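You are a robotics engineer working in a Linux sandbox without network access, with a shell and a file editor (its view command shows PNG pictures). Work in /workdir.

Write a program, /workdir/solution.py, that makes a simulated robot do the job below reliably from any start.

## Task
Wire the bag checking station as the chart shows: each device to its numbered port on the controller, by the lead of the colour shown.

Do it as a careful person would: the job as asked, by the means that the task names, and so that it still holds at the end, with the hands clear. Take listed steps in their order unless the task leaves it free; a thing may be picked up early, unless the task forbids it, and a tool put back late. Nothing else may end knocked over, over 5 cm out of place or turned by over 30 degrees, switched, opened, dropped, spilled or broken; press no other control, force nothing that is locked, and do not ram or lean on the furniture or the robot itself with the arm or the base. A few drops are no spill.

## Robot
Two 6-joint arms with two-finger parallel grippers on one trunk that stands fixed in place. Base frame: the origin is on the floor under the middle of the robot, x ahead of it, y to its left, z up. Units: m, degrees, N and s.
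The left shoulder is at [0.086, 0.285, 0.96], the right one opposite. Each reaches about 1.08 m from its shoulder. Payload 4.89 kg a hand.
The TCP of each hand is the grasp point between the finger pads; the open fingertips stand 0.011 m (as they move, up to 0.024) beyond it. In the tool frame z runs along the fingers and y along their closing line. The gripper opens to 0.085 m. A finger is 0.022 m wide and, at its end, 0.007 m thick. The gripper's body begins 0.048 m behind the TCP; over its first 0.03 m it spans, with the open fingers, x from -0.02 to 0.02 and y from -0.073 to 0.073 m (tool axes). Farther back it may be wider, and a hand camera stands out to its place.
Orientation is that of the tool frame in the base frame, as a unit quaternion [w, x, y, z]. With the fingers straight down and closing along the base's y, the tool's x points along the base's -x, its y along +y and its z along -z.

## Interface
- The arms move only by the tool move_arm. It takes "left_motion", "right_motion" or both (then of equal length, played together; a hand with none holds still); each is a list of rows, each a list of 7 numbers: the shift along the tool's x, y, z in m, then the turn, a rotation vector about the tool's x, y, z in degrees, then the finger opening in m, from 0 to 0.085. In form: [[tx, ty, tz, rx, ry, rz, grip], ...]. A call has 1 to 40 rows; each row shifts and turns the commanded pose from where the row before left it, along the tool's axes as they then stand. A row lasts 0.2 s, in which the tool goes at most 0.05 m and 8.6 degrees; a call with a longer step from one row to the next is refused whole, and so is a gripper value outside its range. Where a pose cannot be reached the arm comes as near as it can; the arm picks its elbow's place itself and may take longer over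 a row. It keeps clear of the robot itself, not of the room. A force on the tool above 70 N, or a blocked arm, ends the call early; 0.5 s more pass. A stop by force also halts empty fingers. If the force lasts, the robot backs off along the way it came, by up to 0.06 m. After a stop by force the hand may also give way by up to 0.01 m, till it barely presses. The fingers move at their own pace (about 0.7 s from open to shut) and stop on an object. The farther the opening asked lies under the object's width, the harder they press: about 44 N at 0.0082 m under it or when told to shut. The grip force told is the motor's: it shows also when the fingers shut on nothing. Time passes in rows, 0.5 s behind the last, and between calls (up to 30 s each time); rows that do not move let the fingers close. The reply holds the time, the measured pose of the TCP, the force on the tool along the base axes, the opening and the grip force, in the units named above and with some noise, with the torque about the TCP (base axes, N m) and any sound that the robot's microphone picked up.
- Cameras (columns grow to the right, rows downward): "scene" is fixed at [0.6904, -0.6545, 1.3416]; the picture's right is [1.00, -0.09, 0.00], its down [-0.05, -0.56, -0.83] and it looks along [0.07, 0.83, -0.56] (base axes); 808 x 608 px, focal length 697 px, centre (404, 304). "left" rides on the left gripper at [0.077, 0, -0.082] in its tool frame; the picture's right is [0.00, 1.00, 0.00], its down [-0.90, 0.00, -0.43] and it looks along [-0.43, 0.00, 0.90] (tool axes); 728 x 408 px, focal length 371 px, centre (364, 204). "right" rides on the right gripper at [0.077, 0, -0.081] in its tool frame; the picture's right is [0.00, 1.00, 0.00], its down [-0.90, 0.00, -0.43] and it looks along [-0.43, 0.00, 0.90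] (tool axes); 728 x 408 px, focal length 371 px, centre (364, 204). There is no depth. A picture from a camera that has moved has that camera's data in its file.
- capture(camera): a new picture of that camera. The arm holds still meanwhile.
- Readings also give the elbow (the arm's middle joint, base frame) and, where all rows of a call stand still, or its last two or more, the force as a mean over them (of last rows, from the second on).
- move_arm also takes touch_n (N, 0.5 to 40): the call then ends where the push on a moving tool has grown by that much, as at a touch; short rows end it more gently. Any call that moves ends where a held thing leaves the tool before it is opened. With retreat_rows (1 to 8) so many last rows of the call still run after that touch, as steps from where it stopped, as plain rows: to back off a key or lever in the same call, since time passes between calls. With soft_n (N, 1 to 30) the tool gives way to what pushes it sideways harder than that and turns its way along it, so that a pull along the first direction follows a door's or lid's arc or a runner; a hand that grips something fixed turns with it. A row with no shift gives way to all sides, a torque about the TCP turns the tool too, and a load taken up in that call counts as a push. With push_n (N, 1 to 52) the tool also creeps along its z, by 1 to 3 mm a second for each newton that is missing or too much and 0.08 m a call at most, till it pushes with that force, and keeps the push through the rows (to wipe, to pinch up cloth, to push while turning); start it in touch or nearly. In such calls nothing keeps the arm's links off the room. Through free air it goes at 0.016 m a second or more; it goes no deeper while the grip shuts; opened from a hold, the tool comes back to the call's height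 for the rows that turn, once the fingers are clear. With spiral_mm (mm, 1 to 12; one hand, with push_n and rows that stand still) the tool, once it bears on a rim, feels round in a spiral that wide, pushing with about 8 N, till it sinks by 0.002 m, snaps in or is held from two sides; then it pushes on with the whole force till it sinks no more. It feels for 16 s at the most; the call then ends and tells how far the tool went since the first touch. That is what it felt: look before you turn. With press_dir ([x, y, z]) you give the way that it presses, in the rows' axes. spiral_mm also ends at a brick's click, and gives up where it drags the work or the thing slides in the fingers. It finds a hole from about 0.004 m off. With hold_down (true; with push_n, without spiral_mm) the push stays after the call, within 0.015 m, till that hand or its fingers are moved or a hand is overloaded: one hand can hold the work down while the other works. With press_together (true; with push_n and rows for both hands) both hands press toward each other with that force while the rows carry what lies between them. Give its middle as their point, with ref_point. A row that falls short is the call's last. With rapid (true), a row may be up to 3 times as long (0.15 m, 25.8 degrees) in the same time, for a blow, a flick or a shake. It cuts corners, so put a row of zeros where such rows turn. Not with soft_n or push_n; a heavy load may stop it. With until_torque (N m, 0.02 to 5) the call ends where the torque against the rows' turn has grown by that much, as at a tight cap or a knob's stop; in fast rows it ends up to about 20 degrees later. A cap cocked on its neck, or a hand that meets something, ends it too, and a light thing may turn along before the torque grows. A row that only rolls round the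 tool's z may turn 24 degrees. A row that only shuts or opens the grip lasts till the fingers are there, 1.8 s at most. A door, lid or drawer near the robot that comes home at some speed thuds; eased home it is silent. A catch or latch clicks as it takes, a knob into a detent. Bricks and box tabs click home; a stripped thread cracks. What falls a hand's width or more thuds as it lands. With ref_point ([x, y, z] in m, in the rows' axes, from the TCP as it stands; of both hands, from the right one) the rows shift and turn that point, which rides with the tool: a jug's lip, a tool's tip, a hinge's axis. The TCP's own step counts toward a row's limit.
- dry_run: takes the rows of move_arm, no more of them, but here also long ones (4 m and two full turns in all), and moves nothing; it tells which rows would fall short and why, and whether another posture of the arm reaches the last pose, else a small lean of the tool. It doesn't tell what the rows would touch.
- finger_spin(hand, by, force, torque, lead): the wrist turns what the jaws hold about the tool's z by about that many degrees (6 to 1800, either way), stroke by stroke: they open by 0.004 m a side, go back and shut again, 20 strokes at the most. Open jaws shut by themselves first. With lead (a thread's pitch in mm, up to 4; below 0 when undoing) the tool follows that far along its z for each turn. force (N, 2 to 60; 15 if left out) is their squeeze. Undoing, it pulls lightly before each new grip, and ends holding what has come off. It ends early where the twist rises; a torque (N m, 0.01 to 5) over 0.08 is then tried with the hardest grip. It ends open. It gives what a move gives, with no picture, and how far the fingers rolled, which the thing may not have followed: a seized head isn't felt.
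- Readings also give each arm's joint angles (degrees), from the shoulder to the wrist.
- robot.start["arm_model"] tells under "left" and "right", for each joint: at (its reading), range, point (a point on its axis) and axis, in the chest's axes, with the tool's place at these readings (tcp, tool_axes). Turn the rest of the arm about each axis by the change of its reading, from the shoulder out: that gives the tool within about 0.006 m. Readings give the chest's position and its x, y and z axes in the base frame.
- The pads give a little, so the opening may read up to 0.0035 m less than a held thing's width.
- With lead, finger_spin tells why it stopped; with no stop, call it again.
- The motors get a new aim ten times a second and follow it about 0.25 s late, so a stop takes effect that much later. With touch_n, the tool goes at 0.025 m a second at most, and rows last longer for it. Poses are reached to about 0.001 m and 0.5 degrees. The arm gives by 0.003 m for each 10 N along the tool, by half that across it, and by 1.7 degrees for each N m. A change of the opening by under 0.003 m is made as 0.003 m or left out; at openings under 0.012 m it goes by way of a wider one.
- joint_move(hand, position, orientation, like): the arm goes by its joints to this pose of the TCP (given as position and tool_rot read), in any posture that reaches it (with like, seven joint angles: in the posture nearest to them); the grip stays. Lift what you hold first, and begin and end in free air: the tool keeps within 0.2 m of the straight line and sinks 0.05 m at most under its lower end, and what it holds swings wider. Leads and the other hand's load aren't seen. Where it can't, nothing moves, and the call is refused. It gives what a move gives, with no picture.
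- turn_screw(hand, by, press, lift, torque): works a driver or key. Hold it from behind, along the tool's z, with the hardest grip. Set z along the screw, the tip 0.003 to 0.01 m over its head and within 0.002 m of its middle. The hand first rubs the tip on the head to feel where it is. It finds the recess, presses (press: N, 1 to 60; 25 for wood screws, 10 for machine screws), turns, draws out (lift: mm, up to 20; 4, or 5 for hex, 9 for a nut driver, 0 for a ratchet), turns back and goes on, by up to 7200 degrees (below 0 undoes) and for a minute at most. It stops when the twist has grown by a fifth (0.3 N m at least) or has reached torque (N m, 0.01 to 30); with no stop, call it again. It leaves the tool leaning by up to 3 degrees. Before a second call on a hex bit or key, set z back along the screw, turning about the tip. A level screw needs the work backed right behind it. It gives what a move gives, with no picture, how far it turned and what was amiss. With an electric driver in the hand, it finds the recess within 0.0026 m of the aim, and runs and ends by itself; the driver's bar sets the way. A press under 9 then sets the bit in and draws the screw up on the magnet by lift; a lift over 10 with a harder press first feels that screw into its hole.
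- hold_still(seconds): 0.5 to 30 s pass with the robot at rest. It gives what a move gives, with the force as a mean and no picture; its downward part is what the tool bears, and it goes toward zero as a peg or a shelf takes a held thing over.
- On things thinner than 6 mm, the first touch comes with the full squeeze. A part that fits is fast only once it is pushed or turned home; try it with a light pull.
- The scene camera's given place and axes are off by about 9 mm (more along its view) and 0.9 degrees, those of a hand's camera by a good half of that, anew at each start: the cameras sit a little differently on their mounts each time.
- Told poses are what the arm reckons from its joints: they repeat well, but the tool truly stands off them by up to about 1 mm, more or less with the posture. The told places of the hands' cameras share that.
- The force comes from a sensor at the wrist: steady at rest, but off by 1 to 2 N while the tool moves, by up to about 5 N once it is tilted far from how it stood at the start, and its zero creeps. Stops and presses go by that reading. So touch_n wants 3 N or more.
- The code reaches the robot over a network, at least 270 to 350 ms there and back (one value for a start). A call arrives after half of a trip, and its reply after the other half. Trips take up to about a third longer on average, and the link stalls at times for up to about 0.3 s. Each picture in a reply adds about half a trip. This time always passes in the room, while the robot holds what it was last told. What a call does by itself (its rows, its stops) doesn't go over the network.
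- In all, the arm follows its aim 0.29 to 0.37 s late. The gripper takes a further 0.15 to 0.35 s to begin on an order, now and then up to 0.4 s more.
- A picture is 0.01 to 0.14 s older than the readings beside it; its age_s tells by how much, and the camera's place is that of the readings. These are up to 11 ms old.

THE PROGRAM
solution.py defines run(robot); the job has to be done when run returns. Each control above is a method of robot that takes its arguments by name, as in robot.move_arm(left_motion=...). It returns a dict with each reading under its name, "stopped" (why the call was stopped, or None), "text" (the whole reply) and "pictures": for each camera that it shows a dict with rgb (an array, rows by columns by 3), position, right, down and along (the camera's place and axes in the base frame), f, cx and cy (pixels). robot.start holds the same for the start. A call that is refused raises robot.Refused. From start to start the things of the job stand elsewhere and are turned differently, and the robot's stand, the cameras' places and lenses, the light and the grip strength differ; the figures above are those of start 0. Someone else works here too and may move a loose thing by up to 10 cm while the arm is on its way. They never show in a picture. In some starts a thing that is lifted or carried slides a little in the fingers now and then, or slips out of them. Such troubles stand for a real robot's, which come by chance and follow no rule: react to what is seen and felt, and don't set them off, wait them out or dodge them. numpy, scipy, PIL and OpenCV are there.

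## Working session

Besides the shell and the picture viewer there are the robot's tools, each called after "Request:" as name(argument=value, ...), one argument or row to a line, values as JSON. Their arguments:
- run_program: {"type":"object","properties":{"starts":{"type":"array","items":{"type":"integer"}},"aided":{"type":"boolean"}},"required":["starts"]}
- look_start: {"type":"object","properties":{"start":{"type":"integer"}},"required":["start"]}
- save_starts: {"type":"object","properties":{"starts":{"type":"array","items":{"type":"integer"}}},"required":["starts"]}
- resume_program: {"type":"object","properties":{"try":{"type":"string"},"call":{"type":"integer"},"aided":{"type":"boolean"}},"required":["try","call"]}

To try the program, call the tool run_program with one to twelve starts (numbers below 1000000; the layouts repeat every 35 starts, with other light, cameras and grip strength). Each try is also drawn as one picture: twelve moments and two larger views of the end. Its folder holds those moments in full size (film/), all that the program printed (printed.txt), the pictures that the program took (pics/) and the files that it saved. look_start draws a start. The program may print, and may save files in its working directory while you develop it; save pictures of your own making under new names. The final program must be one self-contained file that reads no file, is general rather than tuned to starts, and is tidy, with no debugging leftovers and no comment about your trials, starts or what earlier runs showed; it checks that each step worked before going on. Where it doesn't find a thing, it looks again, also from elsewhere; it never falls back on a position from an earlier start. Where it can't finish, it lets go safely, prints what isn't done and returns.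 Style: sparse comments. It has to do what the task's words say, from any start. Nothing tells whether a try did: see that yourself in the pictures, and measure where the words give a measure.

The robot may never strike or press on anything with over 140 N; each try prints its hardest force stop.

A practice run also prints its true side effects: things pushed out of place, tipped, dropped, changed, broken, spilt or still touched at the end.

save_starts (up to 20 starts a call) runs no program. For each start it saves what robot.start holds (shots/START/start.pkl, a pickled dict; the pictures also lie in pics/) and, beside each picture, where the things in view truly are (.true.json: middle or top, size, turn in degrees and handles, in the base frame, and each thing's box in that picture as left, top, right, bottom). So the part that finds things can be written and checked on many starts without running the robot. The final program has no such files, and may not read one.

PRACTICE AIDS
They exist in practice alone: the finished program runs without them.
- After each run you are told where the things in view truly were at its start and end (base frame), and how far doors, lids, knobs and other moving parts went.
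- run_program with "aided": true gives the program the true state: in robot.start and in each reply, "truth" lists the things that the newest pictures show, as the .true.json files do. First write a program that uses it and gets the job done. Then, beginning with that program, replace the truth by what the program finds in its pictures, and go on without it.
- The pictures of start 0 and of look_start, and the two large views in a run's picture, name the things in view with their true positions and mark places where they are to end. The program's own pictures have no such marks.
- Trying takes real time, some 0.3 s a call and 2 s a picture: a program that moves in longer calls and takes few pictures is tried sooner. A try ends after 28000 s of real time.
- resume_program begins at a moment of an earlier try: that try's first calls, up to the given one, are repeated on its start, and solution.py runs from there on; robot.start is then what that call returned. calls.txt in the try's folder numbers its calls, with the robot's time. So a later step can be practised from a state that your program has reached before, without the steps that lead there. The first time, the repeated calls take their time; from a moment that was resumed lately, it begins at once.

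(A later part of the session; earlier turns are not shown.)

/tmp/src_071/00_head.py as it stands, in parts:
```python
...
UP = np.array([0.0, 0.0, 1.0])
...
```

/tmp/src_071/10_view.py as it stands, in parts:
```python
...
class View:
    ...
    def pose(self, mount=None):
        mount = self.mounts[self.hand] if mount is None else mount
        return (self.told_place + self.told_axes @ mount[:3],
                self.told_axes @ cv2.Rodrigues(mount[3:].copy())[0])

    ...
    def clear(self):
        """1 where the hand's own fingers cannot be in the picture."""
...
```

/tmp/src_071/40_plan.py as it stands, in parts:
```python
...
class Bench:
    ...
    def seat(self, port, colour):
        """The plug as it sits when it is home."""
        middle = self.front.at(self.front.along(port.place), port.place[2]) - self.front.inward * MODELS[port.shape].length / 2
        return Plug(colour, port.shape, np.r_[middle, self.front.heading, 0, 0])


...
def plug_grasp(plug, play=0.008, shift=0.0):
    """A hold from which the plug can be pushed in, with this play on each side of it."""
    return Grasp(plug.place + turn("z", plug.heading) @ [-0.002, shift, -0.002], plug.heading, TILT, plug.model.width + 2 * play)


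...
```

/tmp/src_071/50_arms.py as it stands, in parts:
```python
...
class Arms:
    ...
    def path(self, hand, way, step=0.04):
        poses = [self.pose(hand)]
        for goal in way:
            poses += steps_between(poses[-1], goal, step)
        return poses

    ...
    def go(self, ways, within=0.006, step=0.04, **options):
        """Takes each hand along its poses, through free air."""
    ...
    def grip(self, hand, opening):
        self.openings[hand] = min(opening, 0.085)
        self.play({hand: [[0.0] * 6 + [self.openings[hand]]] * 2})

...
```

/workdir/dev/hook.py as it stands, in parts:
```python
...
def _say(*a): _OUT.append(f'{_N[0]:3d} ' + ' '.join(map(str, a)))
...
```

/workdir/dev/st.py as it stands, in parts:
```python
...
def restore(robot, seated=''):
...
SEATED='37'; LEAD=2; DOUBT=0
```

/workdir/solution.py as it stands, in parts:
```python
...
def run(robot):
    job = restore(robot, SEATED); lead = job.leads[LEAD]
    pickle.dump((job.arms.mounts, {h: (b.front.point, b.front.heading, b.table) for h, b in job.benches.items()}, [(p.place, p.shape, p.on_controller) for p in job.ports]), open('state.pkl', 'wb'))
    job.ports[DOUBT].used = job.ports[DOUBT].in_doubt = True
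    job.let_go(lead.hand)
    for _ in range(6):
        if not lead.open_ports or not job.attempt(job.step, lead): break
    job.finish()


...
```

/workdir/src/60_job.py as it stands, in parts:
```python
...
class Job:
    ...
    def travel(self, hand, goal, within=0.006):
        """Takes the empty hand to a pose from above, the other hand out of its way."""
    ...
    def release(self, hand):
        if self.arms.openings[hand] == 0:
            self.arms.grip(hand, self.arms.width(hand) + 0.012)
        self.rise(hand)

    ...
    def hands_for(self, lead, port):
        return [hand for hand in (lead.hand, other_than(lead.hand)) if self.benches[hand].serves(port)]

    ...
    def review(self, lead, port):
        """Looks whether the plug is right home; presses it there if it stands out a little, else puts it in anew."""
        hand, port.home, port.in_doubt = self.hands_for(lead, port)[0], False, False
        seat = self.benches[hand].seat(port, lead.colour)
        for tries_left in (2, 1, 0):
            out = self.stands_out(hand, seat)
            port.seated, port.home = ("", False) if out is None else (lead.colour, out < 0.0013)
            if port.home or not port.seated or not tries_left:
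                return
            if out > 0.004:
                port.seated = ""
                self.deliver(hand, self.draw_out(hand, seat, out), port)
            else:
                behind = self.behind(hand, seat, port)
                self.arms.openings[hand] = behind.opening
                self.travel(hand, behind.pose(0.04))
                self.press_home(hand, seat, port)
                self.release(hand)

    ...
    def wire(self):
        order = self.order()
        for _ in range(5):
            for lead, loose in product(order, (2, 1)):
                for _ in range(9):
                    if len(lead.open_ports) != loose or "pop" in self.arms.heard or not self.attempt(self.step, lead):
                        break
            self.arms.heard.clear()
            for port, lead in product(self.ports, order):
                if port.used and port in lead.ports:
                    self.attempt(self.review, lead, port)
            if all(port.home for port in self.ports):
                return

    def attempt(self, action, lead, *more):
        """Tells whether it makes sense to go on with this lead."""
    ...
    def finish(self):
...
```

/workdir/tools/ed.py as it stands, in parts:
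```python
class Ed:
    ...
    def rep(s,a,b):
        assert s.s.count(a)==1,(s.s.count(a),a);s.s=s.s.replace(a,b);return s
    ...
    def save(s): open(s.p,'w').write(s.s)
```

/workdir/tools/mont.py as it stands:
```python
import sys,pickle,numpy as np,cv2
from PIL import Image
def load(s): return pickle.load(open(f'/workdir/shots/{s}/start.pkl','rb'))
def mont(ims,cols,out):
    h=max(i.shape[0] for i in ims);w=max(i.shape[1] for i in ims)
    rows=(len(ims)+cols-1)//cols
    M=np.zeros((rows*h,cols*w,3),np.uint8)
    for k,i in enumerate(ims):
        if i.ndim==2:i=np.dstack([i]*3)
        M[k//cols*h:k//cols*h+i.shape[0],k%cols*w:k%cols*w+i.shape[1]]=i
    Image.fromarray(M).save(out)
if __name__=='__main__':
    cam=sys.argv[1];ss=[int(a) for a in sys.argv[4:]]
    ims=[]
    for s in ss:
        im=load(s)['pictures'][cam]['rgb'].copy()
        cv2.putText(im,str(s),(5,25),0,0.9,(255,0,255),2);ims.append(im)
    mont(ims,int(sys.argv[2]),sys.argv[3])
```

```bash
cd /workdir && python - <<'E'
exec(open('tools/ed.py').read())
e=Ed('src/60_job.py')
e.rep('''                port.seated = ""
                self.deliver''','''                port.seated, port.in_doubt = "", True
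                self.deliver''')
e.save()
E
cat > dev/e25.py <<'E'

def run(robot):
    job = restore(robot, SEATED)
    pickle.dump((job.arms.mounts, {h: (b.front.point, b.front.heading, b.table) for h, b in job.benches.items()}, [(p.place, p.shape, p.on_controller) for p in job.ports]), open('state.pkl', 'wb'))
    A = job.arms
    for k, pi, pull in ((0, 2, 0.011), (3, 5, 0.013), (2, 4, 0.009), (3, 6, 0.014), (1, 7, 0.010)):
        lead, port = job.leads[k], job.ports[pi]
        hand = job.hands_for(lead, port)[0]; bench = job.benches[hand]; seat = bench.seat(port, lead.colour)
        g = plug_grasp(seat); g.point -= 0.004 * UP
        A.openings[hand] = g.opening; job.travel(hand, g.pose(0.04)); A.go({hand: [g.pose()]}, within=0.002); A.grip(hand, 0.0)
        p, ax = A.pose(hand); A.go({hand: [(p - (pull - 0.003) * bench.front.inward, ax)]}, step=0.002)
        job.release(hand); A.heard.clear()
        _say('PULLED', lead.colour, pi, pull)
        job.attempt(job.review, lead, port)
        for _ in range(5):
            if not lead.open_ports or not job.attempt(job.step, lead): break
    for lead in job.leads:
        for port in lead.ports: job.attempt(job.review, lead, port)
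    job.finish()
E
python tools/mkst.py 071_start337; echo "SEATED='01234567'" >> dev/st.py; tools/build.sh dev/st.py dev/e25.py dev/hook.py; tail -3 runs/071_start337/calls.txt; tail -3 runs/071_start337/trace.txt
```

```text
2062 solution.py
303 732.2 s capture
304 733.7 s move_arm
305 736.9 s move_arm
303   plug_in_port  -> y(0.8701,-0.2356,0.7786 h-1 p-0 r0 f0.97) 
303   stands_out right y(0.8707,-0.2362,0.7786 h-0 p0 r0 f0.00) -> 0.0006 
305 END t 736.9 cpu 26.8
```

Request:
resume_program(
  try="071_start337",
  call=305,
)

```text
start 337: the program ran to its end; ended at 1318 s after 279 calls; force stops 0; side effects: none; picture: runs/073_start337/film.png
truly, at the start (base frame, m): blue lead middle [0.673, 0.271, 0.743]; blue plug middle [0.655, 0.136, 0.747], turned -177.0 degrees; blue plug middle [0.703, 0.138, 0.747], turned -177.0 degrees; yellow lead middle [0.654, -0.119, 0.744]; yellow plug middle [0.633, 0.044, 0.747], turned 0.0 degrees; yellow plug middle [0.678, 0.044, 0.747], turned -5.0 degrees; red lead middle [0.857, 0.33, 0.743]; red plug middle [0.819, 0.181, 0.747], turned 157.0 degrees; red plug middle [0.863, 0.162, 0.747], turned 157.0 degrees; green lead middle [0.71, -0.115, 0.743]; green plug middle [0.768, 0.007, 0.747], turned -33.0 degrees; green plug middle [0.807, -0.017, 0.747], turned -35.0 degrees
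truly, at the end (base frame, m): blue lead middle [0.744, 0.249, 0.757]; blue plug middle [0.872, 0.185, 0.778], turned -90.0 degrees; blue plug middle [0.872, 0.315, 0.778], turned -89.0 degrees; yellow lead middle [0.739, -0.046, 0.758]; yellow plug middle [0.871, 0.135, 0.778], turned -90.0 degrees; yellow plug middle [0.871, -0.235, 0.778], turned -90.0 degrees; red lead middle [0.74, 0.262, 0.754]; red plug middle [0.871, 0.085, 0.778], turned -90.0 degrees; red plug middle [0.871, 0.455, 0.778], turned -90.0 degrees; green lead middle [0.741, -0.036, 0.757]; green plug middle [0.871, 0.034, 0.778], turned -88.0 degrees; green plug middle [0.871, -0.095, 0.778], turned -90.0 degrees; cracked wheel middle [0.771, -0.64, 0.824], turned -90.0 degrees
yellow lead: the plug did not stay in its port
```

```bash
cd /workdir && grep -v "comes_free  -> True\|sight_port\|come_down" runs/073_start337/trace.txt | cut -c1-150 | head -150
```

```text
  3   grip left 0.0000 -> None (0.016, 39.6)
  5   grip left 0.0280 -> None (0.0276, 0.0)
  7 PULLED blue 2 0.011
  9   plug_in_port  -> b(0.8636,0.1854,0.7762 h-0 p-0 r0 f0.98) 
  9   stands_out left b(0.8705,0.1851,0.7762 h0 p0 r0 f0.00) -> 0.0069 
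 14   grip left 0.0000 -> None (0.016, 39.6)
 15   play None [0.8336 0.1854 0.7921] [-0.6, 0.0, 0.9] pop 
 17   fit_held  -> b(0.8418,0.1852,0.7755 h0 p0 r0 f0.90) 
 19   feel  -> False [0.8497 0.1852 0.7928] F[-4.0, 0.2, -1.0]
 20   play 36 [0.8539 0.1852 0.793 ] [-6.6, 0.3, -0.5] None 
 21   play 36 [0.8603 0.1848 0.7929] [-11.3, 0.4, 1.0] snap 
 22   grip left 0.0280 -> None (0.0276, 0.0)
 26   plug_in_port  -> b(0.8710,0.1851,0.7762 h-0 p-0 r-0 f0.98) 
 26   stands_out left b(0.8705,0.1851,0.7762 h0 p0 r0 f0.00) -> -0.0004 
 30   grip right 0.0000 -> None (0.016, 39.6)
 31   play None [0.8499 0.0349 0.7919] [-0.1, 1.0, 1.0] pop 
 32   grip right 0.0280 -> None (0.0279, 0.0)
 34 PULLED green 5 0.013
 36   plug_in_port  -> g(0.8708,0.0346,0.7759 h-0 p0 r0 f0.00) 
 38   plug_in_port  -> g(0.8706,0.0395,0.7760 h-5 p-0 r0 f0.16) 
 42   plug_in_port  -> g(0.8708,0.0346,0.7759 h-0 p0 r0 f0.00) 
 42   stands_out right g(0.8708,0.0346,0.7759 h-0 p0 r0 f0.00) -> None 
 42 STEP green
 48   find_plugs  -> g(0.8574,0.0422,0.7479 h13 p-4 r-4 f0.93) 
 48   plan_grasp  -> G(0.855,0.042 h13 t20 w0.028 c0) 
 48 CONNECT green right g(0.8574,0.0422,0.7479 h13 p-4 r-4 f0.93) P(0.0346,0.7759)
 50   look_again  -> g(0.8577,0.0428,0.7478 h14 p-1 r-1 f0.99) 
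 50   plan_grasp  -> G(0.856,0.042 h14 t20 w0.032 c0) 
 52   feel  -> True [0.8484 0.0403 0.7669] F[0.8, -1.0, 2.1]
 54   grip right 0.0000 -> None (0.016, 39.6)
 56   fit_held  -> g(0.8439,0.0332,0.7732 h-0 p0 r-0 f0.92) 
 58   feel  -> False [0.8499 0.0362 0.8011] F[-0.9, -1.4, 0.5]
 59   play 36 [0.8523 0.036  0.7999] [-5.2, -2.9, -0.6] None 
 60   play 36 [0.8566 0.0358 0.8003] [-12.0, -2.8, -0.9] None 
 61   play 36 [0.8581 0.0358 0.8003] [-18.9, -3.2, 1.3] None 
 62   play spiral [0.8601 0.0341 0.7994] [-1.2, -0.5, 0.4] snap nd): it sank and bears again, or is held from two sides; the com
 63   grip right 0.0280 -> None (0.0276, 0.2)
 69   grip left 0.0000 -> None (0.0137, 39.2)
 71   grip left 0.0257 -> None (0.0252, 0.0)
 73 PULLED red 4 0.009
 75   plug_in_port  -> r(0.8640,0.0869,0.7759 h-3 p1 r-0 f0.98) 
 75   stands_out left r(0.8706,0.0848,0.7759 h0 p0 r0 f0.00) -> 0.0066 
 78   grip left 0.0000 -> None (0.014, 39.7)
 79   play None [0.834  0.085  0.7925] [-0.6, -0.5, 0.9] pop 
 81   fit_held  -> r(0.8439,0.0849,0.7750 h0 p-0 r-0 f0.80) 
 83   feel  -> False [0.8532 0.085  0.7922] F[-6.4, -0.3, -1.8]
 84   play 36 [0.8546 0.0849 0.7922] [-14.1, 1.3, 1.2] None 
 85   play 36 [0.8599 0.085  0.7928] [-17.1, 1.6, 0.1] snap 
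 86   grip left 0.0257 -> None (0.0256, 0.0)
 90   plug_in_port  -> r(0.8698,0.0854,0.7760 h0 p1 r-0 f0.99) 
 90   stands_out left r(0.8706,0.0848,0.7759 h0 p0 r0 f0.00) -> 0.0007 
 94   grip right 0.0000 -> None (0.016, 39.6)
 95   play None [ 0.85   -0.0956  0.7944] [0.2, -1.0, 0.8] pop 
 96   grip right 0.0280 -> None (0.0276, 0.1)
 98 PULLED green 6 0.014
100   plug_in_port  -> g(0.8707,-0.0957,0.7784 h-0 p0 r0 f0.00) 
102   plug_in_port  -> g(0.8707,-0.0957,0.7784 h-0 p0 r0 f0.00) 
106   plug_in_port  -> g(0.8707,-0.0957,0.7784 h-0 p0 r0 f0.00) 
106   stands_out right g(0.8707,-0.0957,0.7784 h-0 p0 r0 f0.00) -> None 
106 STEP green
112   find_plugs  -> g(0.8573,-0.1016,0.7479 h-2 p0 r-1 f0.95) 
112   plan_grasp  -> G(0.855,-0.102 h-2 t20 w0.032 c0) 
112 CONNECT green right g(0.8573,-0.1016,0.7479 h-2 p0 r-1 f0.95) P(-0.0957,0.7784)
114   look_again  -> g(0.8580,-0.1012,0.7476 h-2 p-2 r-0 f0.99) 
114   plan_grasp  -> G(0.856,-0.101 h-2 t20 w0.032 c0) 
116   feel  -> True [ 0.8481 -0.1007  0.7668] F[-0.2, -1.1, 2.3]
118   grip right 0.0000 -> None (0.016, 39.8)
120   fit_held  -> g(0.8450,-0.0971,0.7761 h-0 p-0 r-0 f0.94) 
122   feel  -> False [ 0.8478 -0.094   0.801 ] F[-0.5, -1.1, 0.6]
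123   play 36 [ 0.8509 -0.0944  0.7992] [-4.7, -3.2, -1.2] None 
124   play 36 [ 0.8562 -0.0946  0.7995] [-11.2, -2.5, -1.3] None 
125   play 36 [ 0.8598 -0.0946  0.7993] [-9.6, -1.3, -0.4] snap 
126   grip right 0.0280 -> None (0.0276, 0.1)
131   grip right 0.0000 -> None (0.014, 39.9)
133   grip right 0.0260 -> None (0.0264, 0.0)
135 PULLED yellow 7 0.01
137   plug_in_port  -> y(0.8630,-0.2347,0.7784 h-2 p0 r0 f0.97) 
137   stands_out right y(0.8707,-0.2356,0.7785 h-0 p0 r0 f0.00) -> 0.0076 
140   play None [ 0.8528 -0.2354  0.7947] [-0.4, -1.1, 1.8] pop 
140   grip right 0.0000 -> None (0.014, 39.7)
143   fit_held  -> y(0.8488,-0.2374,0.7737 h-0 p-6 r0 f0.72) 
145   feel  -> False [ 0.8478 -0.2345  0.7982] F[-0.6, -1.0, 1.4]
146   play 36 [ 0.8509 -0.2339  0.7982] [-0.8, -1.3, 1.2] None 
147   play 36 [ 0.852  -0.2338  0.7984] [-18.4, -2.5, 2.0] None 
148   play 36 [ 0.8527 -0.2337  0.7976] [-23.2, -2.2, 1.2] None 
149   play spiral [ 0.8551 -0.2347  0.7903] [-9.1, 3.4, 1.3] None 
150   play 36 [ 0.8552 -0.2345  0.7905] [-20.3, 0.1, 3.7] None 
151   play 36 [ 0.856  -0.2348  0.791 ] [-27.0, 0.2, 2.9] None 
152   play 36 [ 0.8575 -0.2347  0.7901] [-30.5, -0.9, 2.3] None 
153   play 36 [ 0.8576 -0.2347  0.7901] [-30.5, -0.5, 1.8] None 
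154   play 36 [ 0.8577 -0.2349  0.7887] [-30.8, -1.3, -1.0] None 
155   play 36 [ 0.8597 -0.2346  0.7907] [-26.9, -1.9, 2.3] None 
156   play 36 [ 0.8592 -0.2347  0.7893] [-29.2, -1.5, -0.5] None 
157   play 36 [ 0.8595 -0.2334  0.7889] [-27.6, 0.7, -1.6] None 
158   play 36 [ 0.8606 -0.2356  0.7882] [-26.4, -5.2, -1.2] None 
159   play 36 [ 0.8612 -0.2348  0.7883] [-27.9, -0.9, -1.8] None 
160   play 36 [ 0.8617 -0.2348  0.7861] [-28.7, -1.1, -3.1] None 
161   play 36 [ 0.8643 -0.2348  0.7869] [-22.9, -1.6, -1.5] None 
162   play 36 [ 0.8639 -0.2346  0.7858] [-24.3, -0.1, -2.2] None 
163   play 36 [ 0.8641 -0.2341  0.7856] [-27.6, 0.2, -0.8] None 
164   play 36 [ 0.8646 -0.2356  0.7852] [-30.2, -4.2, -1.4] None 
165   play 36 [ 0.8648 -0.2349  0.7846] [-28.0, -1.4, -1.4] None 
166   fit_held  -> y(0.8802,-0.2370,0.7608 h0 p27 r0 f0.80) 
166 PRESS_HOME right y(0.8430,-0.2356,0.7785 h-0 p0 r0 f0.00) P(-0.2360,0.7786)
167   grip right 0.0240 -> None (0.0237, 0.0)
170   grip right 0.0000 -> None (0.0, 32.0)
170   !! press_home the plug did not stay in its port
171   grip right 0.0120 -> None (0.012, 0.1)
173 STEP yellow
175   plug_in_port  -> y(0.8668,-0.2386,0.7787 h5 p0 r0 f0.13) 
177   plug_in_port  -> y(0.8707,-0.2360,0.7786 h-0 p0 r0 f0.00) 
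179   plug_in_port  -> y(0.8707,-0.2360,0.7786 h-0 p0 r0 f0.00) 
179   stands_out right y(0.8707,-0.2360,0.7786 h-0 p0 r0 f0.00) -> None 
179 STEP yellow
185   find_plugs  -> y(0.8645,-0.2389,0.7479 h-39 p-0 r0 f0.91) 
185   plan_grasp  -> None 
185   best  -> L(G(0.863,-0.238 h-39 t45 w0.023 c144) swing-47 draw0 -> y(0.7895,-0.2839,0.7479 h-86 p0 r0 f0.00)) 
187   look_again  -> y(0.8651,-0.2382,0.7481 h-38 p3 r0 f0.99) 
189   feel  -> False [ 0.8507 -0.2259  0.7667] F[-0.9, -2.7, 2.1]
190   grip right 0.0000 -> None (0.014, 39.5)
192   grip right 0.0260 -> None (0.0264, 0.2)
194 STEP yellow
200   find_plugs  -> y(0.7933,-0.2829,0.7479 h-74 p-2 r0 f0.96) 
200   plan_grasp  -> G(0.793,-0.281 h-74 t20 w0.030 c0) 
200 CONNECT yellow right y(0.7933,-0.2829,0.7479 h-74 p-2 r0 f0.96) P(-0.2360,0.7786)
202   look_again  -> y(0.7940,-0.2831,0.7479 h-76 p2 r0 f0.97) 
202   plan_grasp  -> G(0.794,-0.281 h-76 t20 w0.030 c0) 
204   feel  -> True [ 0.7919 -0.2733  0.7669] F[0.0, -1.4, 1.4]
206   grip right 0.0000 -> None (0.014, 40.0)
208   fit_held  -> y(0.8441,-0.2377,0.7776 h-1 p0 r0 f0.69) 
210   feel  -> False [ 0.8538 -0.2338  0.8003] F[-3.4, -1.0, 0.7]
211   play 36 [ 0.8561 -0.2345  0.7978] [-5.2, -2.5, -1.5] None 
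212   play 36 [ 0.8593 -0.2347  0.7979] [-15.1, -2.0, 0.5] None 
213   play 36 [ 0.8633 -0.2346  0.7979] [-10.7, -1.6, 0.4] snap 
214   grip right 0.0260 -> None (0.0264, 0.0)
219   plug_in_port  -> b(0.8709,0.1853,0.7761 h-0 p-1 r-0 f0.98) 
219   stands_out left b(0.8705,0.1854,0.7760 h0 p0 r0 f0.00) -> -0.0003 
223   plug_in_port  -> b(0.8705,0.3154,0.7761 h1 p-1 r-0 f0.96) 
223   stands_out left b(0.8705,0.3154,0.7761 h0 p0 r0 f0.00) -> 0.0000 
225   plug_in_port  -> y(0.8711,0.1350,0.7760 h1 p0 r-0 f0.99) 
225   stands_out left y(0.8706,0.1349,0.7760 h0 p0 r0 f0.00) -> -0.0005 
230   plug_in_port  -> y(0.8707,-0.2358,0.7785 h-0 p-1 r0 f0.98) 
230   stands_out right y(0.8707,-0.2362,0.7785 h-0 p0 r0 f0.00) -> -0.0001 
235   plug_in_port  -> r(0.8691,0.0854,0.7766 h-0 p1 r-0 f0.99) 
235   stands_out left r(0.8706,0.0853,0.7765 h0 p0 r0 f0.00) -> 0.0015 
238 PRESS_HOME left r(0.8706,0.0853,0.7765 h0 p0 r0 f0.00) P(0.0853,0.7765)
239   grip left 0.0240 -> None (0.0237, 0.0)
241   grip left 0.0000 -> None (0.0032, 39.6)
242   play 36 [0.8294 0.0855 0.795 ] [-8.6, 0.1, 0.9] None 
243   play 36 [0.8308 0.0851 0.7951] [-14.2, -0.4, 2.0] None 
```

```bash
cd /workdir && python - <<'E'
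exec(open('tools/ed.py').read())
e=Ed('src/60_job.py')
e.rep('''        for _ in range(5):
            for lead, loose''','''        for _ in range(6):
            for lead, loose''')
e.rep('''            if all(port.home for port in self.ports):
''','''            if all(port.home for port in self.ports) and "pop" not in self.arms.heard:
''')
e.save()
E
tools/build.sh; grep -n "pickle\|open(\|_say\|STATE\|truth\|import " solution.py; grep -c "" solution.py; grep -n "#" solution.py; cp solution.py /tmp/solution_final_candidate.py
```

```text
1956 solution.py
2:from contextlib import suppress
3:from dataclasses import dataclass, field, replace
4:from functools import cache
5:from itertools import combinations, islice, permutations, product
7:import cv2
8:import numpy as np
9:from scipy import ndimage
10:from scipy.optimize import least_squares, linear_sum_assignment
11:from scipy.spatial import cKDTree
12:from scipy.spatial.transform import Rotation
1956
30:# A picture that makes no sense may also upset the fitting.
63:# ---------------------------------------------------------------- cameras
166:# ---------------------------------------------------------------- colours
200:# ---------------------------------------------------------------- the station
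420:# ---------------------------------------------------------------- the chart
495:# ---------------------------------------------------------------- plugs
635:# ---------------------------------------------------------------- what lies on the table
806:# ---------------------------------------------------------------- planning
809:# How far behind the front each tier of the station begins, and its height.
811:# The free room to the left and to the right of the outermost ports, and before the boxes.
1251:        # A rolled plug stays rolled in the fingers; drawn by its cord it is free to turn.
1278:# ---------------------------------------------------------------- moving
1367:# ---------------------------------------------------------------- the job
1400:    # -------- getting to know the station
1490:    # -------- moving about
1556:    # -------- one plug
1838:    # -------- all of them
```

Request:
run_program(
  starts=[434,446],
)

```text
start 434: the program ran to its end; ended at 1217 s after 565 calls; force stops 0; side effects: none; picture: runs/074_start434/film.png
truly, at the start (base frame, m): blue lead middle [0.74, 0.445, 0.743]; blue plug middle [0.661, 0.334, 0.747], turned 155.0 degrees; blue plug middle [0.704, 0.313, 0.747], turned 155.0 degrees; yellow lead middle [0.772, -0.046, 0.743]; yellow plug middle [0.68, 0.094, 0.747], turned 28.0 degrees; yellow plug middle [0.712, 0.102, 0.747], turned 25.0 degrees; red lead middle [0.83, 0.463, 0.743]; red plug middle [0.763, 0.312, 0.747], turned 164.0 degrees; red plug middle [0.81, 0.299, 0.747], turned 164.0 degrees; green lead middle [0.826, -0.031, 0.744]; green plug middle [0.818, 0.105, 0.747], turned -2.0 degrees; green plug middle [0.861, 0.102, 0.747], turned -7.0 degrees
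truly, at the end (base frame, m): blue lead middle [0.782, 0.385, 0.759]; blue plug middle [0.872, 0.286, 0.778], turned -92.0 degrees; blue plug middle [0.872, 0.414, 0.778], turned -87.0 degrees; yellow lead middle [0.77, 0.039, 0.772]; yellow plug middle [0.871, 0.235, 0.778], turned -90.0 degrees; yellow plug middle [0.87, -0.134, 0.778], turned -93.0 degrees; red lead middle [0.785, 0.397, 0.764]; red plug middle [0.871, 0.185, 0.778], turned 90.0 degrees; red plug middle [0.87, 0.555, 0.779], turned -90.0 degrees; green lead middle [0.777, 0.02, 0.773]; green plug middle [0.871, 0.134, 0.778], turned 94.0 degrees; green plug middle [0.872, 0.005, 0.779], turned 90.0 degrees; cracked wheel middle [0.771, -0.54, 0.824], turned -90.0 degrees
green lead: a move was stopped: stopped in row 6 (right hand): the force on the tool changed by as much as was asked; the commanded pose now lies on the row's line, as far along as the tool got
green lead: the plug is no longer where it was
green lead: the fingers came down on something
green lead: the cord is no longer where it was
green lead: the cord is no longer where it was
green lead: the cord is no longer where it was
green lead: the fingers came down on something
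green lead: no way to take a plug was found
green lead: the cord is no longer where it was
green lead: the plug is no longer where it was
green lead: the cord is no longer where it was
green lead: the fingers came down on something
green lead: the fingers came down on something
green lead: no way to take a plug was found
green lead: the plug is no longer where it was
green lead: the cord is no longer where it was
green lead: a move was stopped: stopped in row 1 (right hand): the force on the tool changed by as much as was asked; the commanded pose now lies on the row's line, as far along as the tool got

start 446: the program ran to its end; ended at 877 s after 372 calls; force stops 0; side effects: none; picture: runs/074_start446/film.png
truly, at the start (base frame, m): blue lead middle [0.665, 0.343, 0.743]; blue plug middle [0.665, 0.206, 0.747], turned -170.0 degrees; blue plug middle [0.713, 0.214, 0.747], turned -170.0 degrees; yellow lead middle [0.712, -0.125, 0.743]; yellow plug middle [0.662, 0.032, 0.747], turned 9.0 degrees; yellow plug middle [0.709, 0.04, 0.747], turned 9.0 degrees; red lead middle [0.774, 0.39, 0.743]; red plug middle [0.764, 0.225, 0.747], turned -175.0 degrees; red plug middle [0.812, 0.229, 0.747], turned -175.0 degrees; green lead middle [0.818, -0.014, 0.743]; green plug middle [0.764, 0.112, 0.747], turned 13.0 degrees; green plug middle [0.811, 0.123, 0.747], turned 13.0 degrees; new wheel middle [0.905, -0.415, 0.752], turned -90.0 degrees
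truly, at the end (base frame, m): blue lead middle [0.742, 0.262, 0.76]; blue plug middle [0.872, 0.185, 0.778], turned -90.0 degrees; blue plug middle [0.872, 0.315, 0.778], turned -90.0 degrees; yellow lead middle [0.74, -0.05, 0.754]; yellow plug middle [0.87, 0.135, 0.778], turned -90.0 degrees; yellow plug middle [0.87, -0.235, 0.777], turned -90.0 degrees; red lead middle [0.74, 0.267, 0.757]; red plug middle [0.87, 0.085, 0.778], turned -90.0 degrees; red plug middle [0.87, 0.455, 0.778], turned -90.0 degrees; green lead middle [0.749, -0.038, 0.77]; green plug middle [0.872, -0.095, 0.778], turned -90.0 degrees; green plug middle [0.871, 0.034, 0.778], turned 93.0 degrees
yellow lead: there is no room to take the plug
yellow lead: there is no room to take the plug
```

View /workdir/runs/074_start434/film.png

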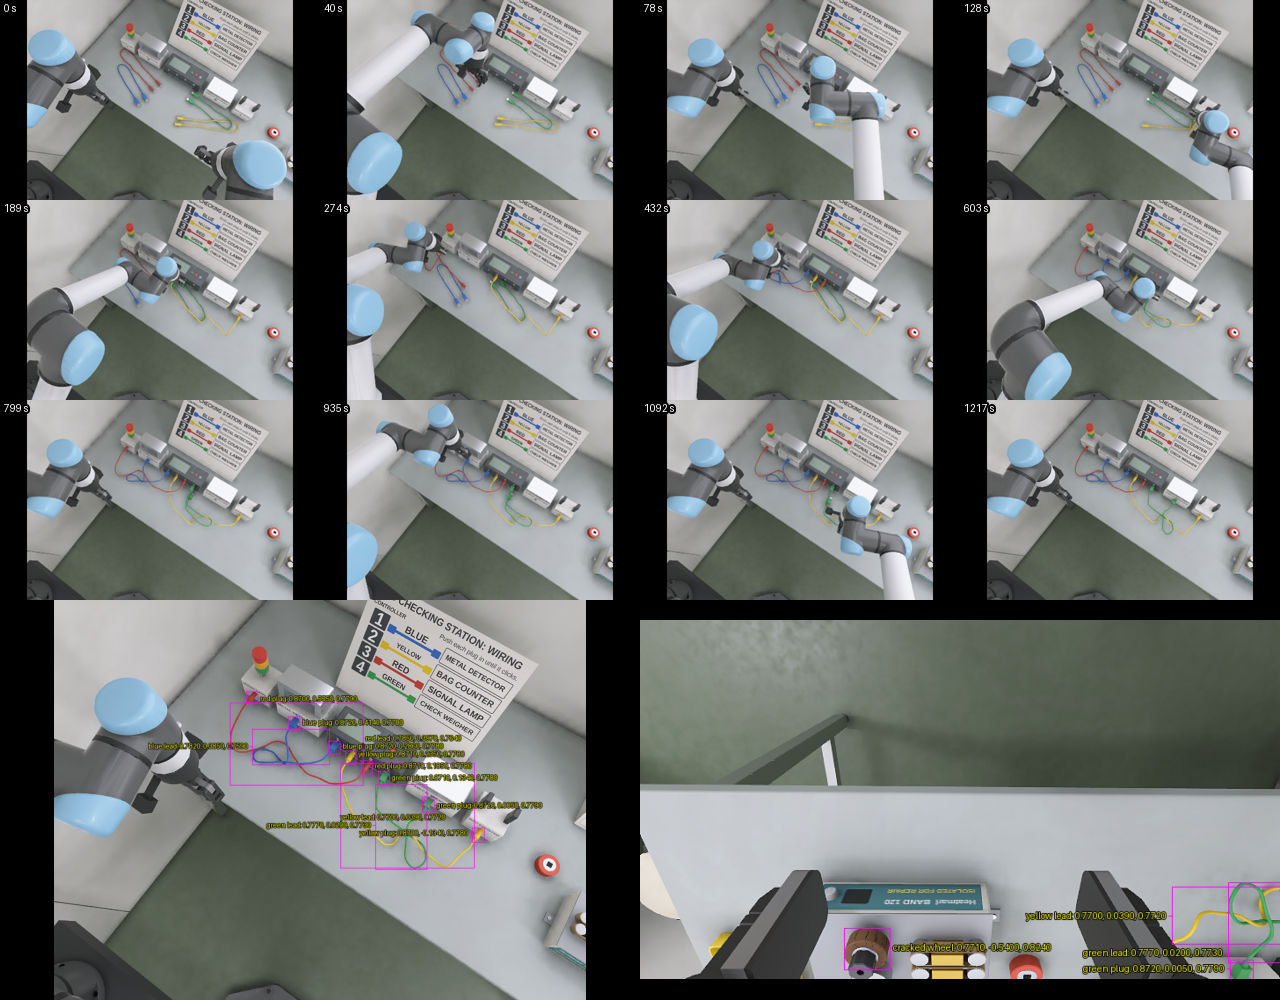

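```bash
cd /workdir && cat tools/pics.py; cat tools/load.py | head -70; ls runs/074_start434; ls runs/074_start434/pics | wc -l; ls runs/074_start434/pics | sed -n 1,400p | grep png | tr '\n' ' '
```

```text
import cv2,glob,numpy as np,sys,os
d=sorted(glob.glob('/workdir/runs/'+sys.argv[1]+'*'))[0]
fs=[f for f in sorted(glob.glob(d+'/pics/*.png')) if not os.path.basename(f).startswith('000')]
fs=fs[-int(sys.argv[2]):] if len(sys.argv)>2 else fs
ims=[cv2.putText(cv2.resize(cv2.imread(f),(485,272)),os.path.basename(f)[:-4],(5,265),0,.5,(255,0,255),2) for f in fs]
while len(ims)%3: ims.append(np.zeros_like(ims[0]))
cv2.imwrite('/workdir/view/a.png',np.vstack([np.hstack(ims[k:k+3]) for k in range(0,len(ims),3)]))
import glob,pickle,sys,time
sys.path.insert(0,'/workdir/tools')
from mont import mont
import os
for f in sorted(glob.glob('/workdir/src/*.py')): exec(compile(open(f).read(),f,'exec'))
def survey(run):
    L=pickle.load(open(f'/workdir/runs/{run}/log.pkl','rb'));mounts={h:np.zeros(6) for h in HANDS};V={}
    for e in L:
        v=View(e['reply']['pictures'][e['cam']],e['cam'],mounts,e['pose'],.085);v.truth=e['reply'].get('truth');V[e['cam'],e['tag']]=v
    return V,mounts
np.set_printoptions(suppress=True,linewidth=160,precision=4)
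def calibrated(s):
    V,M=survey(f'008_start{s}');m,fr=pickle.load(open('/workdir/view/cal.pkl','rb'))[s];M.update(m)
    return V,{h:Front(*fr[h]) for h in fr}

from PIL import Image
SH={'red':'round','yellow':'round','green':'square','blue':'square'}
class Run:
    def __init__(s,run):
        s.dir=f'/workdir/runs/{run}';s.log=pickle.load(open(s.dir+'/log.pkl','rb'));s.i=0;s.start=s.log[0][2];s.Refused=RuntimeError
        s.files={int(os.path.basename(f).split('_')[0]):f for f in glob.glob(s.dir+'/pics/*.png') if not os.path.basename(f).startswith('000')}
        caps=[i for i,e in enumerate(s.log) if e[0]=='capture'];s.files=dict(zip(caps,[s.files[k] for k in sorted(s.files)]))
    def reply(s,i):
        name,kw,r=s.log[i];r=dict(r)
        if name=='capture': r['pictures']={kw['camera']:dict(r['pictures'][kw['camera']],rgb=np.array(Image.open(s.files[i]).convert('RGB')))}
        return r
    def __getattr__(s,name):
        if name not in ('move_arm','capture','dry_run','hold_still','joint_move'): raise AttributeError(name)
        def call(**kw):
            s.i+=1;assert s.log[s.i][0]==name,(s.i,name,s.log[s.i][0]);return s.reply(s.i)
        return call
    def setup(s):
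        f=s.dir+'/state.pkl'
        if not os.path.exists(f):
            j=Job(s);j.survey()
            pickle.dump((j.arms.mounts,{h:(b.front.point,b.front.heading,b.table) for h,b in j.benches.items()},[(p.place,p.shape,p.on_controller) for p in j.ports]),open(f,'wb'))
        s.mounts,B,P=pickle.load(open(f,'rb'));s.ports=[Port(*p) for p in P];s.benches={h:Bench(Front(*b[:2]),b[2],s.ports,*([Linkage(s.start,h)] if 'Linkage' in globals() else [])) for h,b in B.items()};return s
    def view(s,i):
        h=s.log[i][1]['camera'];r=next(e[2] for e in s.log[i::-1] if h+'_position' in e[2] and e[0]!='dry_run')
        v=View(s.reply(i)['pictures'][h],h,s.mounts,(np.array(r[h+'_position']),Rotation.from_quat(np.roll(r[h+'_tool_rot'],-1)).as_matrix()),r[h+'_gripper_width']);v.truth=s.log[i][2].get('truth');v.n=i;return v
    def before(s,i,n=2): return [s.view(k) for k in [k for k in s.files if k<=i][-n:]]
def top(v,z=.742):
    return np.ascontiguousarray(v.flatten(v.rgb,np.array([.92,.65,z]),np.array([0,-.001,0]),np.array([-.001,0,0]),(1050,360)))
def px(p): p=np.asarray(p);return np.stack([(.65-p[...,1])*1e3,(.92-p[...,0])*1e3],-1).round().astype(np.int32)
def dplug(im,p,c): cv2.polylines(im,[cv2.convexHull(px(p.points(p.model.body)))],True,c,1);cv2.line(im,tuple(px(p.place)),tuple(px(p.tip())),c,1)
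def dgrasp(im,g,c):
    R=g.pose()[1]
    for s in (-1,1): cv2.polylines(im,[cv2.convexHull(px(g.point+box_corners((-.011,.011),(s*g.opening/2,s*(g.opening/2+.007)),(0,))@R.T))],True,c,1)
def crop(im,h): return im[:,:680] if h=='left' else im[:,370:]
def label(im,t): im=np.ascontiguousarray(im);cv2.putText(im,t,(5,im.shape[0]-8),0,.55,(255,0,255),2);return im
calls.txt
film
film.png
pics
printed.txt
solution.py
418
000_left.png 000_right.png 000_scene.png 002_left.png 003_right.png 006_left.png 007_right.png 009_left.png 010_right.png 013_left.png 014_right.png 016_left.png 017_right.png 020_left.png 021_right.png 023_left.png 024_right.png 028_left.png 031_left.png 033_left.png 036_left.png 042_left.png 046_right.png 048_right.png 050_right.png 057_right.png 060_right.png 062_right.png 065_right.png 068_right.png 076_right.png 086_right.png 088_right.png 090_right.png 093_right.png 097_left.png 105_left.png 113_left.png 115_left.png 118_left.png 120_left.png 122_left.png 131_left.png 134_left.png 136_left.png 138_left.png 140_left.png 148_left.png 157_left.png 159_left.png 161_left.png 163_left.png 165_left.png 173_left.png 180_left.png 183_left.png 185_left.png 187_left.png 189_left.png 196_left.png 204_left.png 206_left.png 208_left.png 210_left.png 213_left.png 220_left.png 227_left.png 231_right.png 233_right.png 235_right.png 237_right.png 245_right.png 247_right.png 249_right.png 251_right.png 253_right.png 261_right.png 263_right.png 266_right.png 268_right.png 270_right.png 278_right.png 280_right.png 282_right.png 284_right.png 287_left.png 294_left.png 302_left.png 305_right.png 307_right.png 309_right.png 312_right.png 314_right.png 316_right.png 318_right.png 320_right.png 322_right.png 327_right.png 329_right.png 332_right.png 334_right.png 336_right.png 338_right.png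 340_right.png 342_right.png 344_right.png 346_right.png 348_right.png 351_right.png 353_right.png 355_right.png 357_right.png 359_right.png 361_right.png 363_right.png 365_right.png 367_right.png 372_right.png 374_right.png 376_right.png 378_right.png 381_left.png 383_left.png 385_left.png 387_left.png 389_left.png 391_left.png 393_left.png 395_left.png 399_right.png 401_right.png 403_right.png 405_right.png 407_right.png 409_right.png 411_right.png 413_right.png 415_right.png 417_right.png 420_right.png 422_right.png 424_right.png 426_right.png 428_right.png 430_right.png 432_right.png 434_right.png 436_right.png 438_right.png 443_right.png 446_right.png 448_right.png 450_right.png 452_right.png 457_right.png 459_right.png 461_right.png 463_right.png 466_left.png 468_left.png 471_left.png 473_left.png 475_left.png 477_left.png 479_left.png 481_left.png 483_left.png 485_left.png 511_left.png 513_left.png 516_right.png 518_right.png 520_right.png 522_right.png 524_right.png 526_right.png 528_right.png 530_right.png 532_right.png 535_right.png 537_right.png 539_right.png 541_right.png 543_right.png 545_right.png 554_right.png 556_right.png 558_right.png 560_right.png 562_right.png 570_right.png 572_right.png 574_right.png 576_right.png 578_right.png 583_right.png 593_right.png 596_left.png 598_left.png 600_left.png 
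```

```bash
cd /workdir && cat > tools/pick.py <<'E'
import cv2,glob,numpy as np,sys,os
d='/workdir/runs/'+sys.argv[1]
fs=[glob.glob(f'{d}/pics/{int(k):03d}_*.png')[0] for k in sys.argv[2].split(',')]
ims=[cv2.putText(cv2.resize(cv2.imread(f)[::-1,::-1],(546,306)),os.path.basename(f)[:-4],(5,298),0,.5,(255,0,255),2) for f in fs]
while len(ims)%3: ims.append(np.zeros_like(ims[0]))
cv2.imwrite('/workdir/view/a.png',np.vstack([np.hstack(ims[k:k+3]) for k in range(0,len(ims),3)]))
E
python tools/pick.py 074_start434 231,237,247,253,263,270,280,305,312,314,322,329
```

```text
(no output)
```

View /workdir/view/a.png

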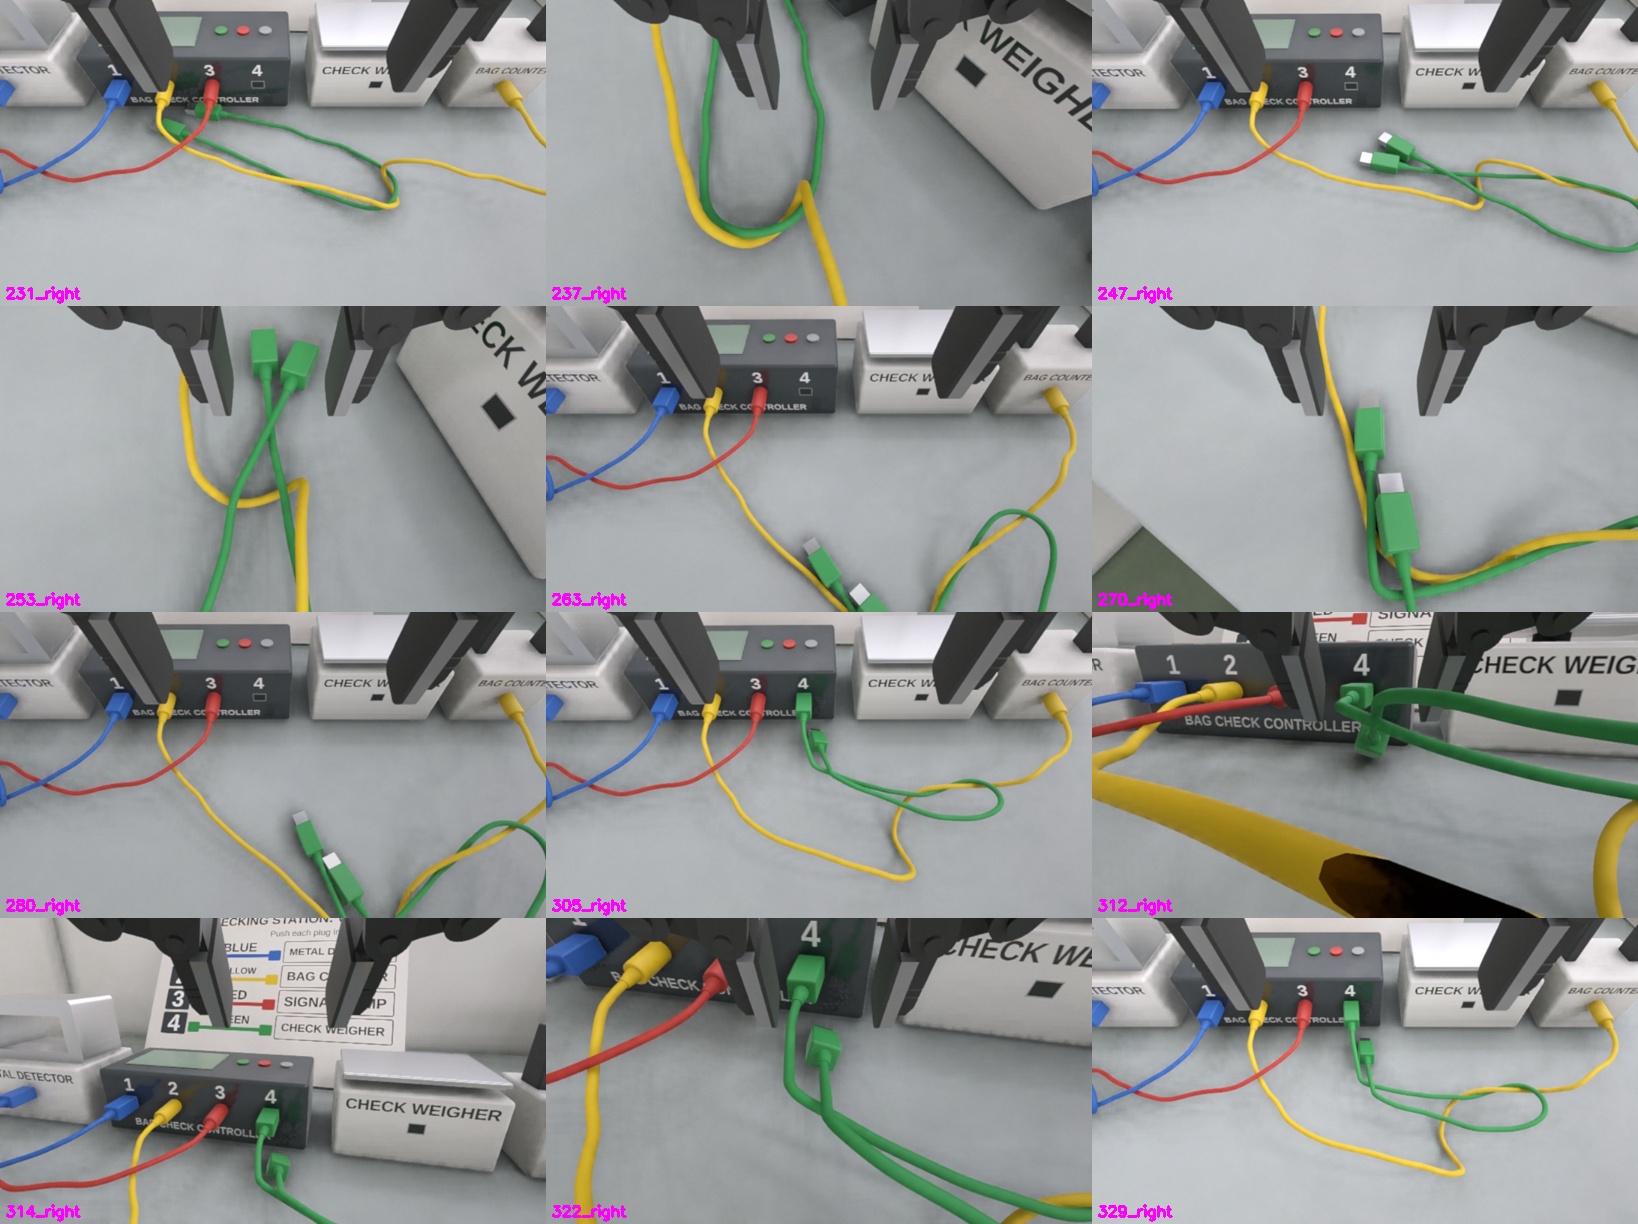

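```bash
cd /workdir && python tools/pick.py 074_start434 336,344,353,367,374,415,438,443,452,457,522,532,545,556,562
```

```text
(no output)
```

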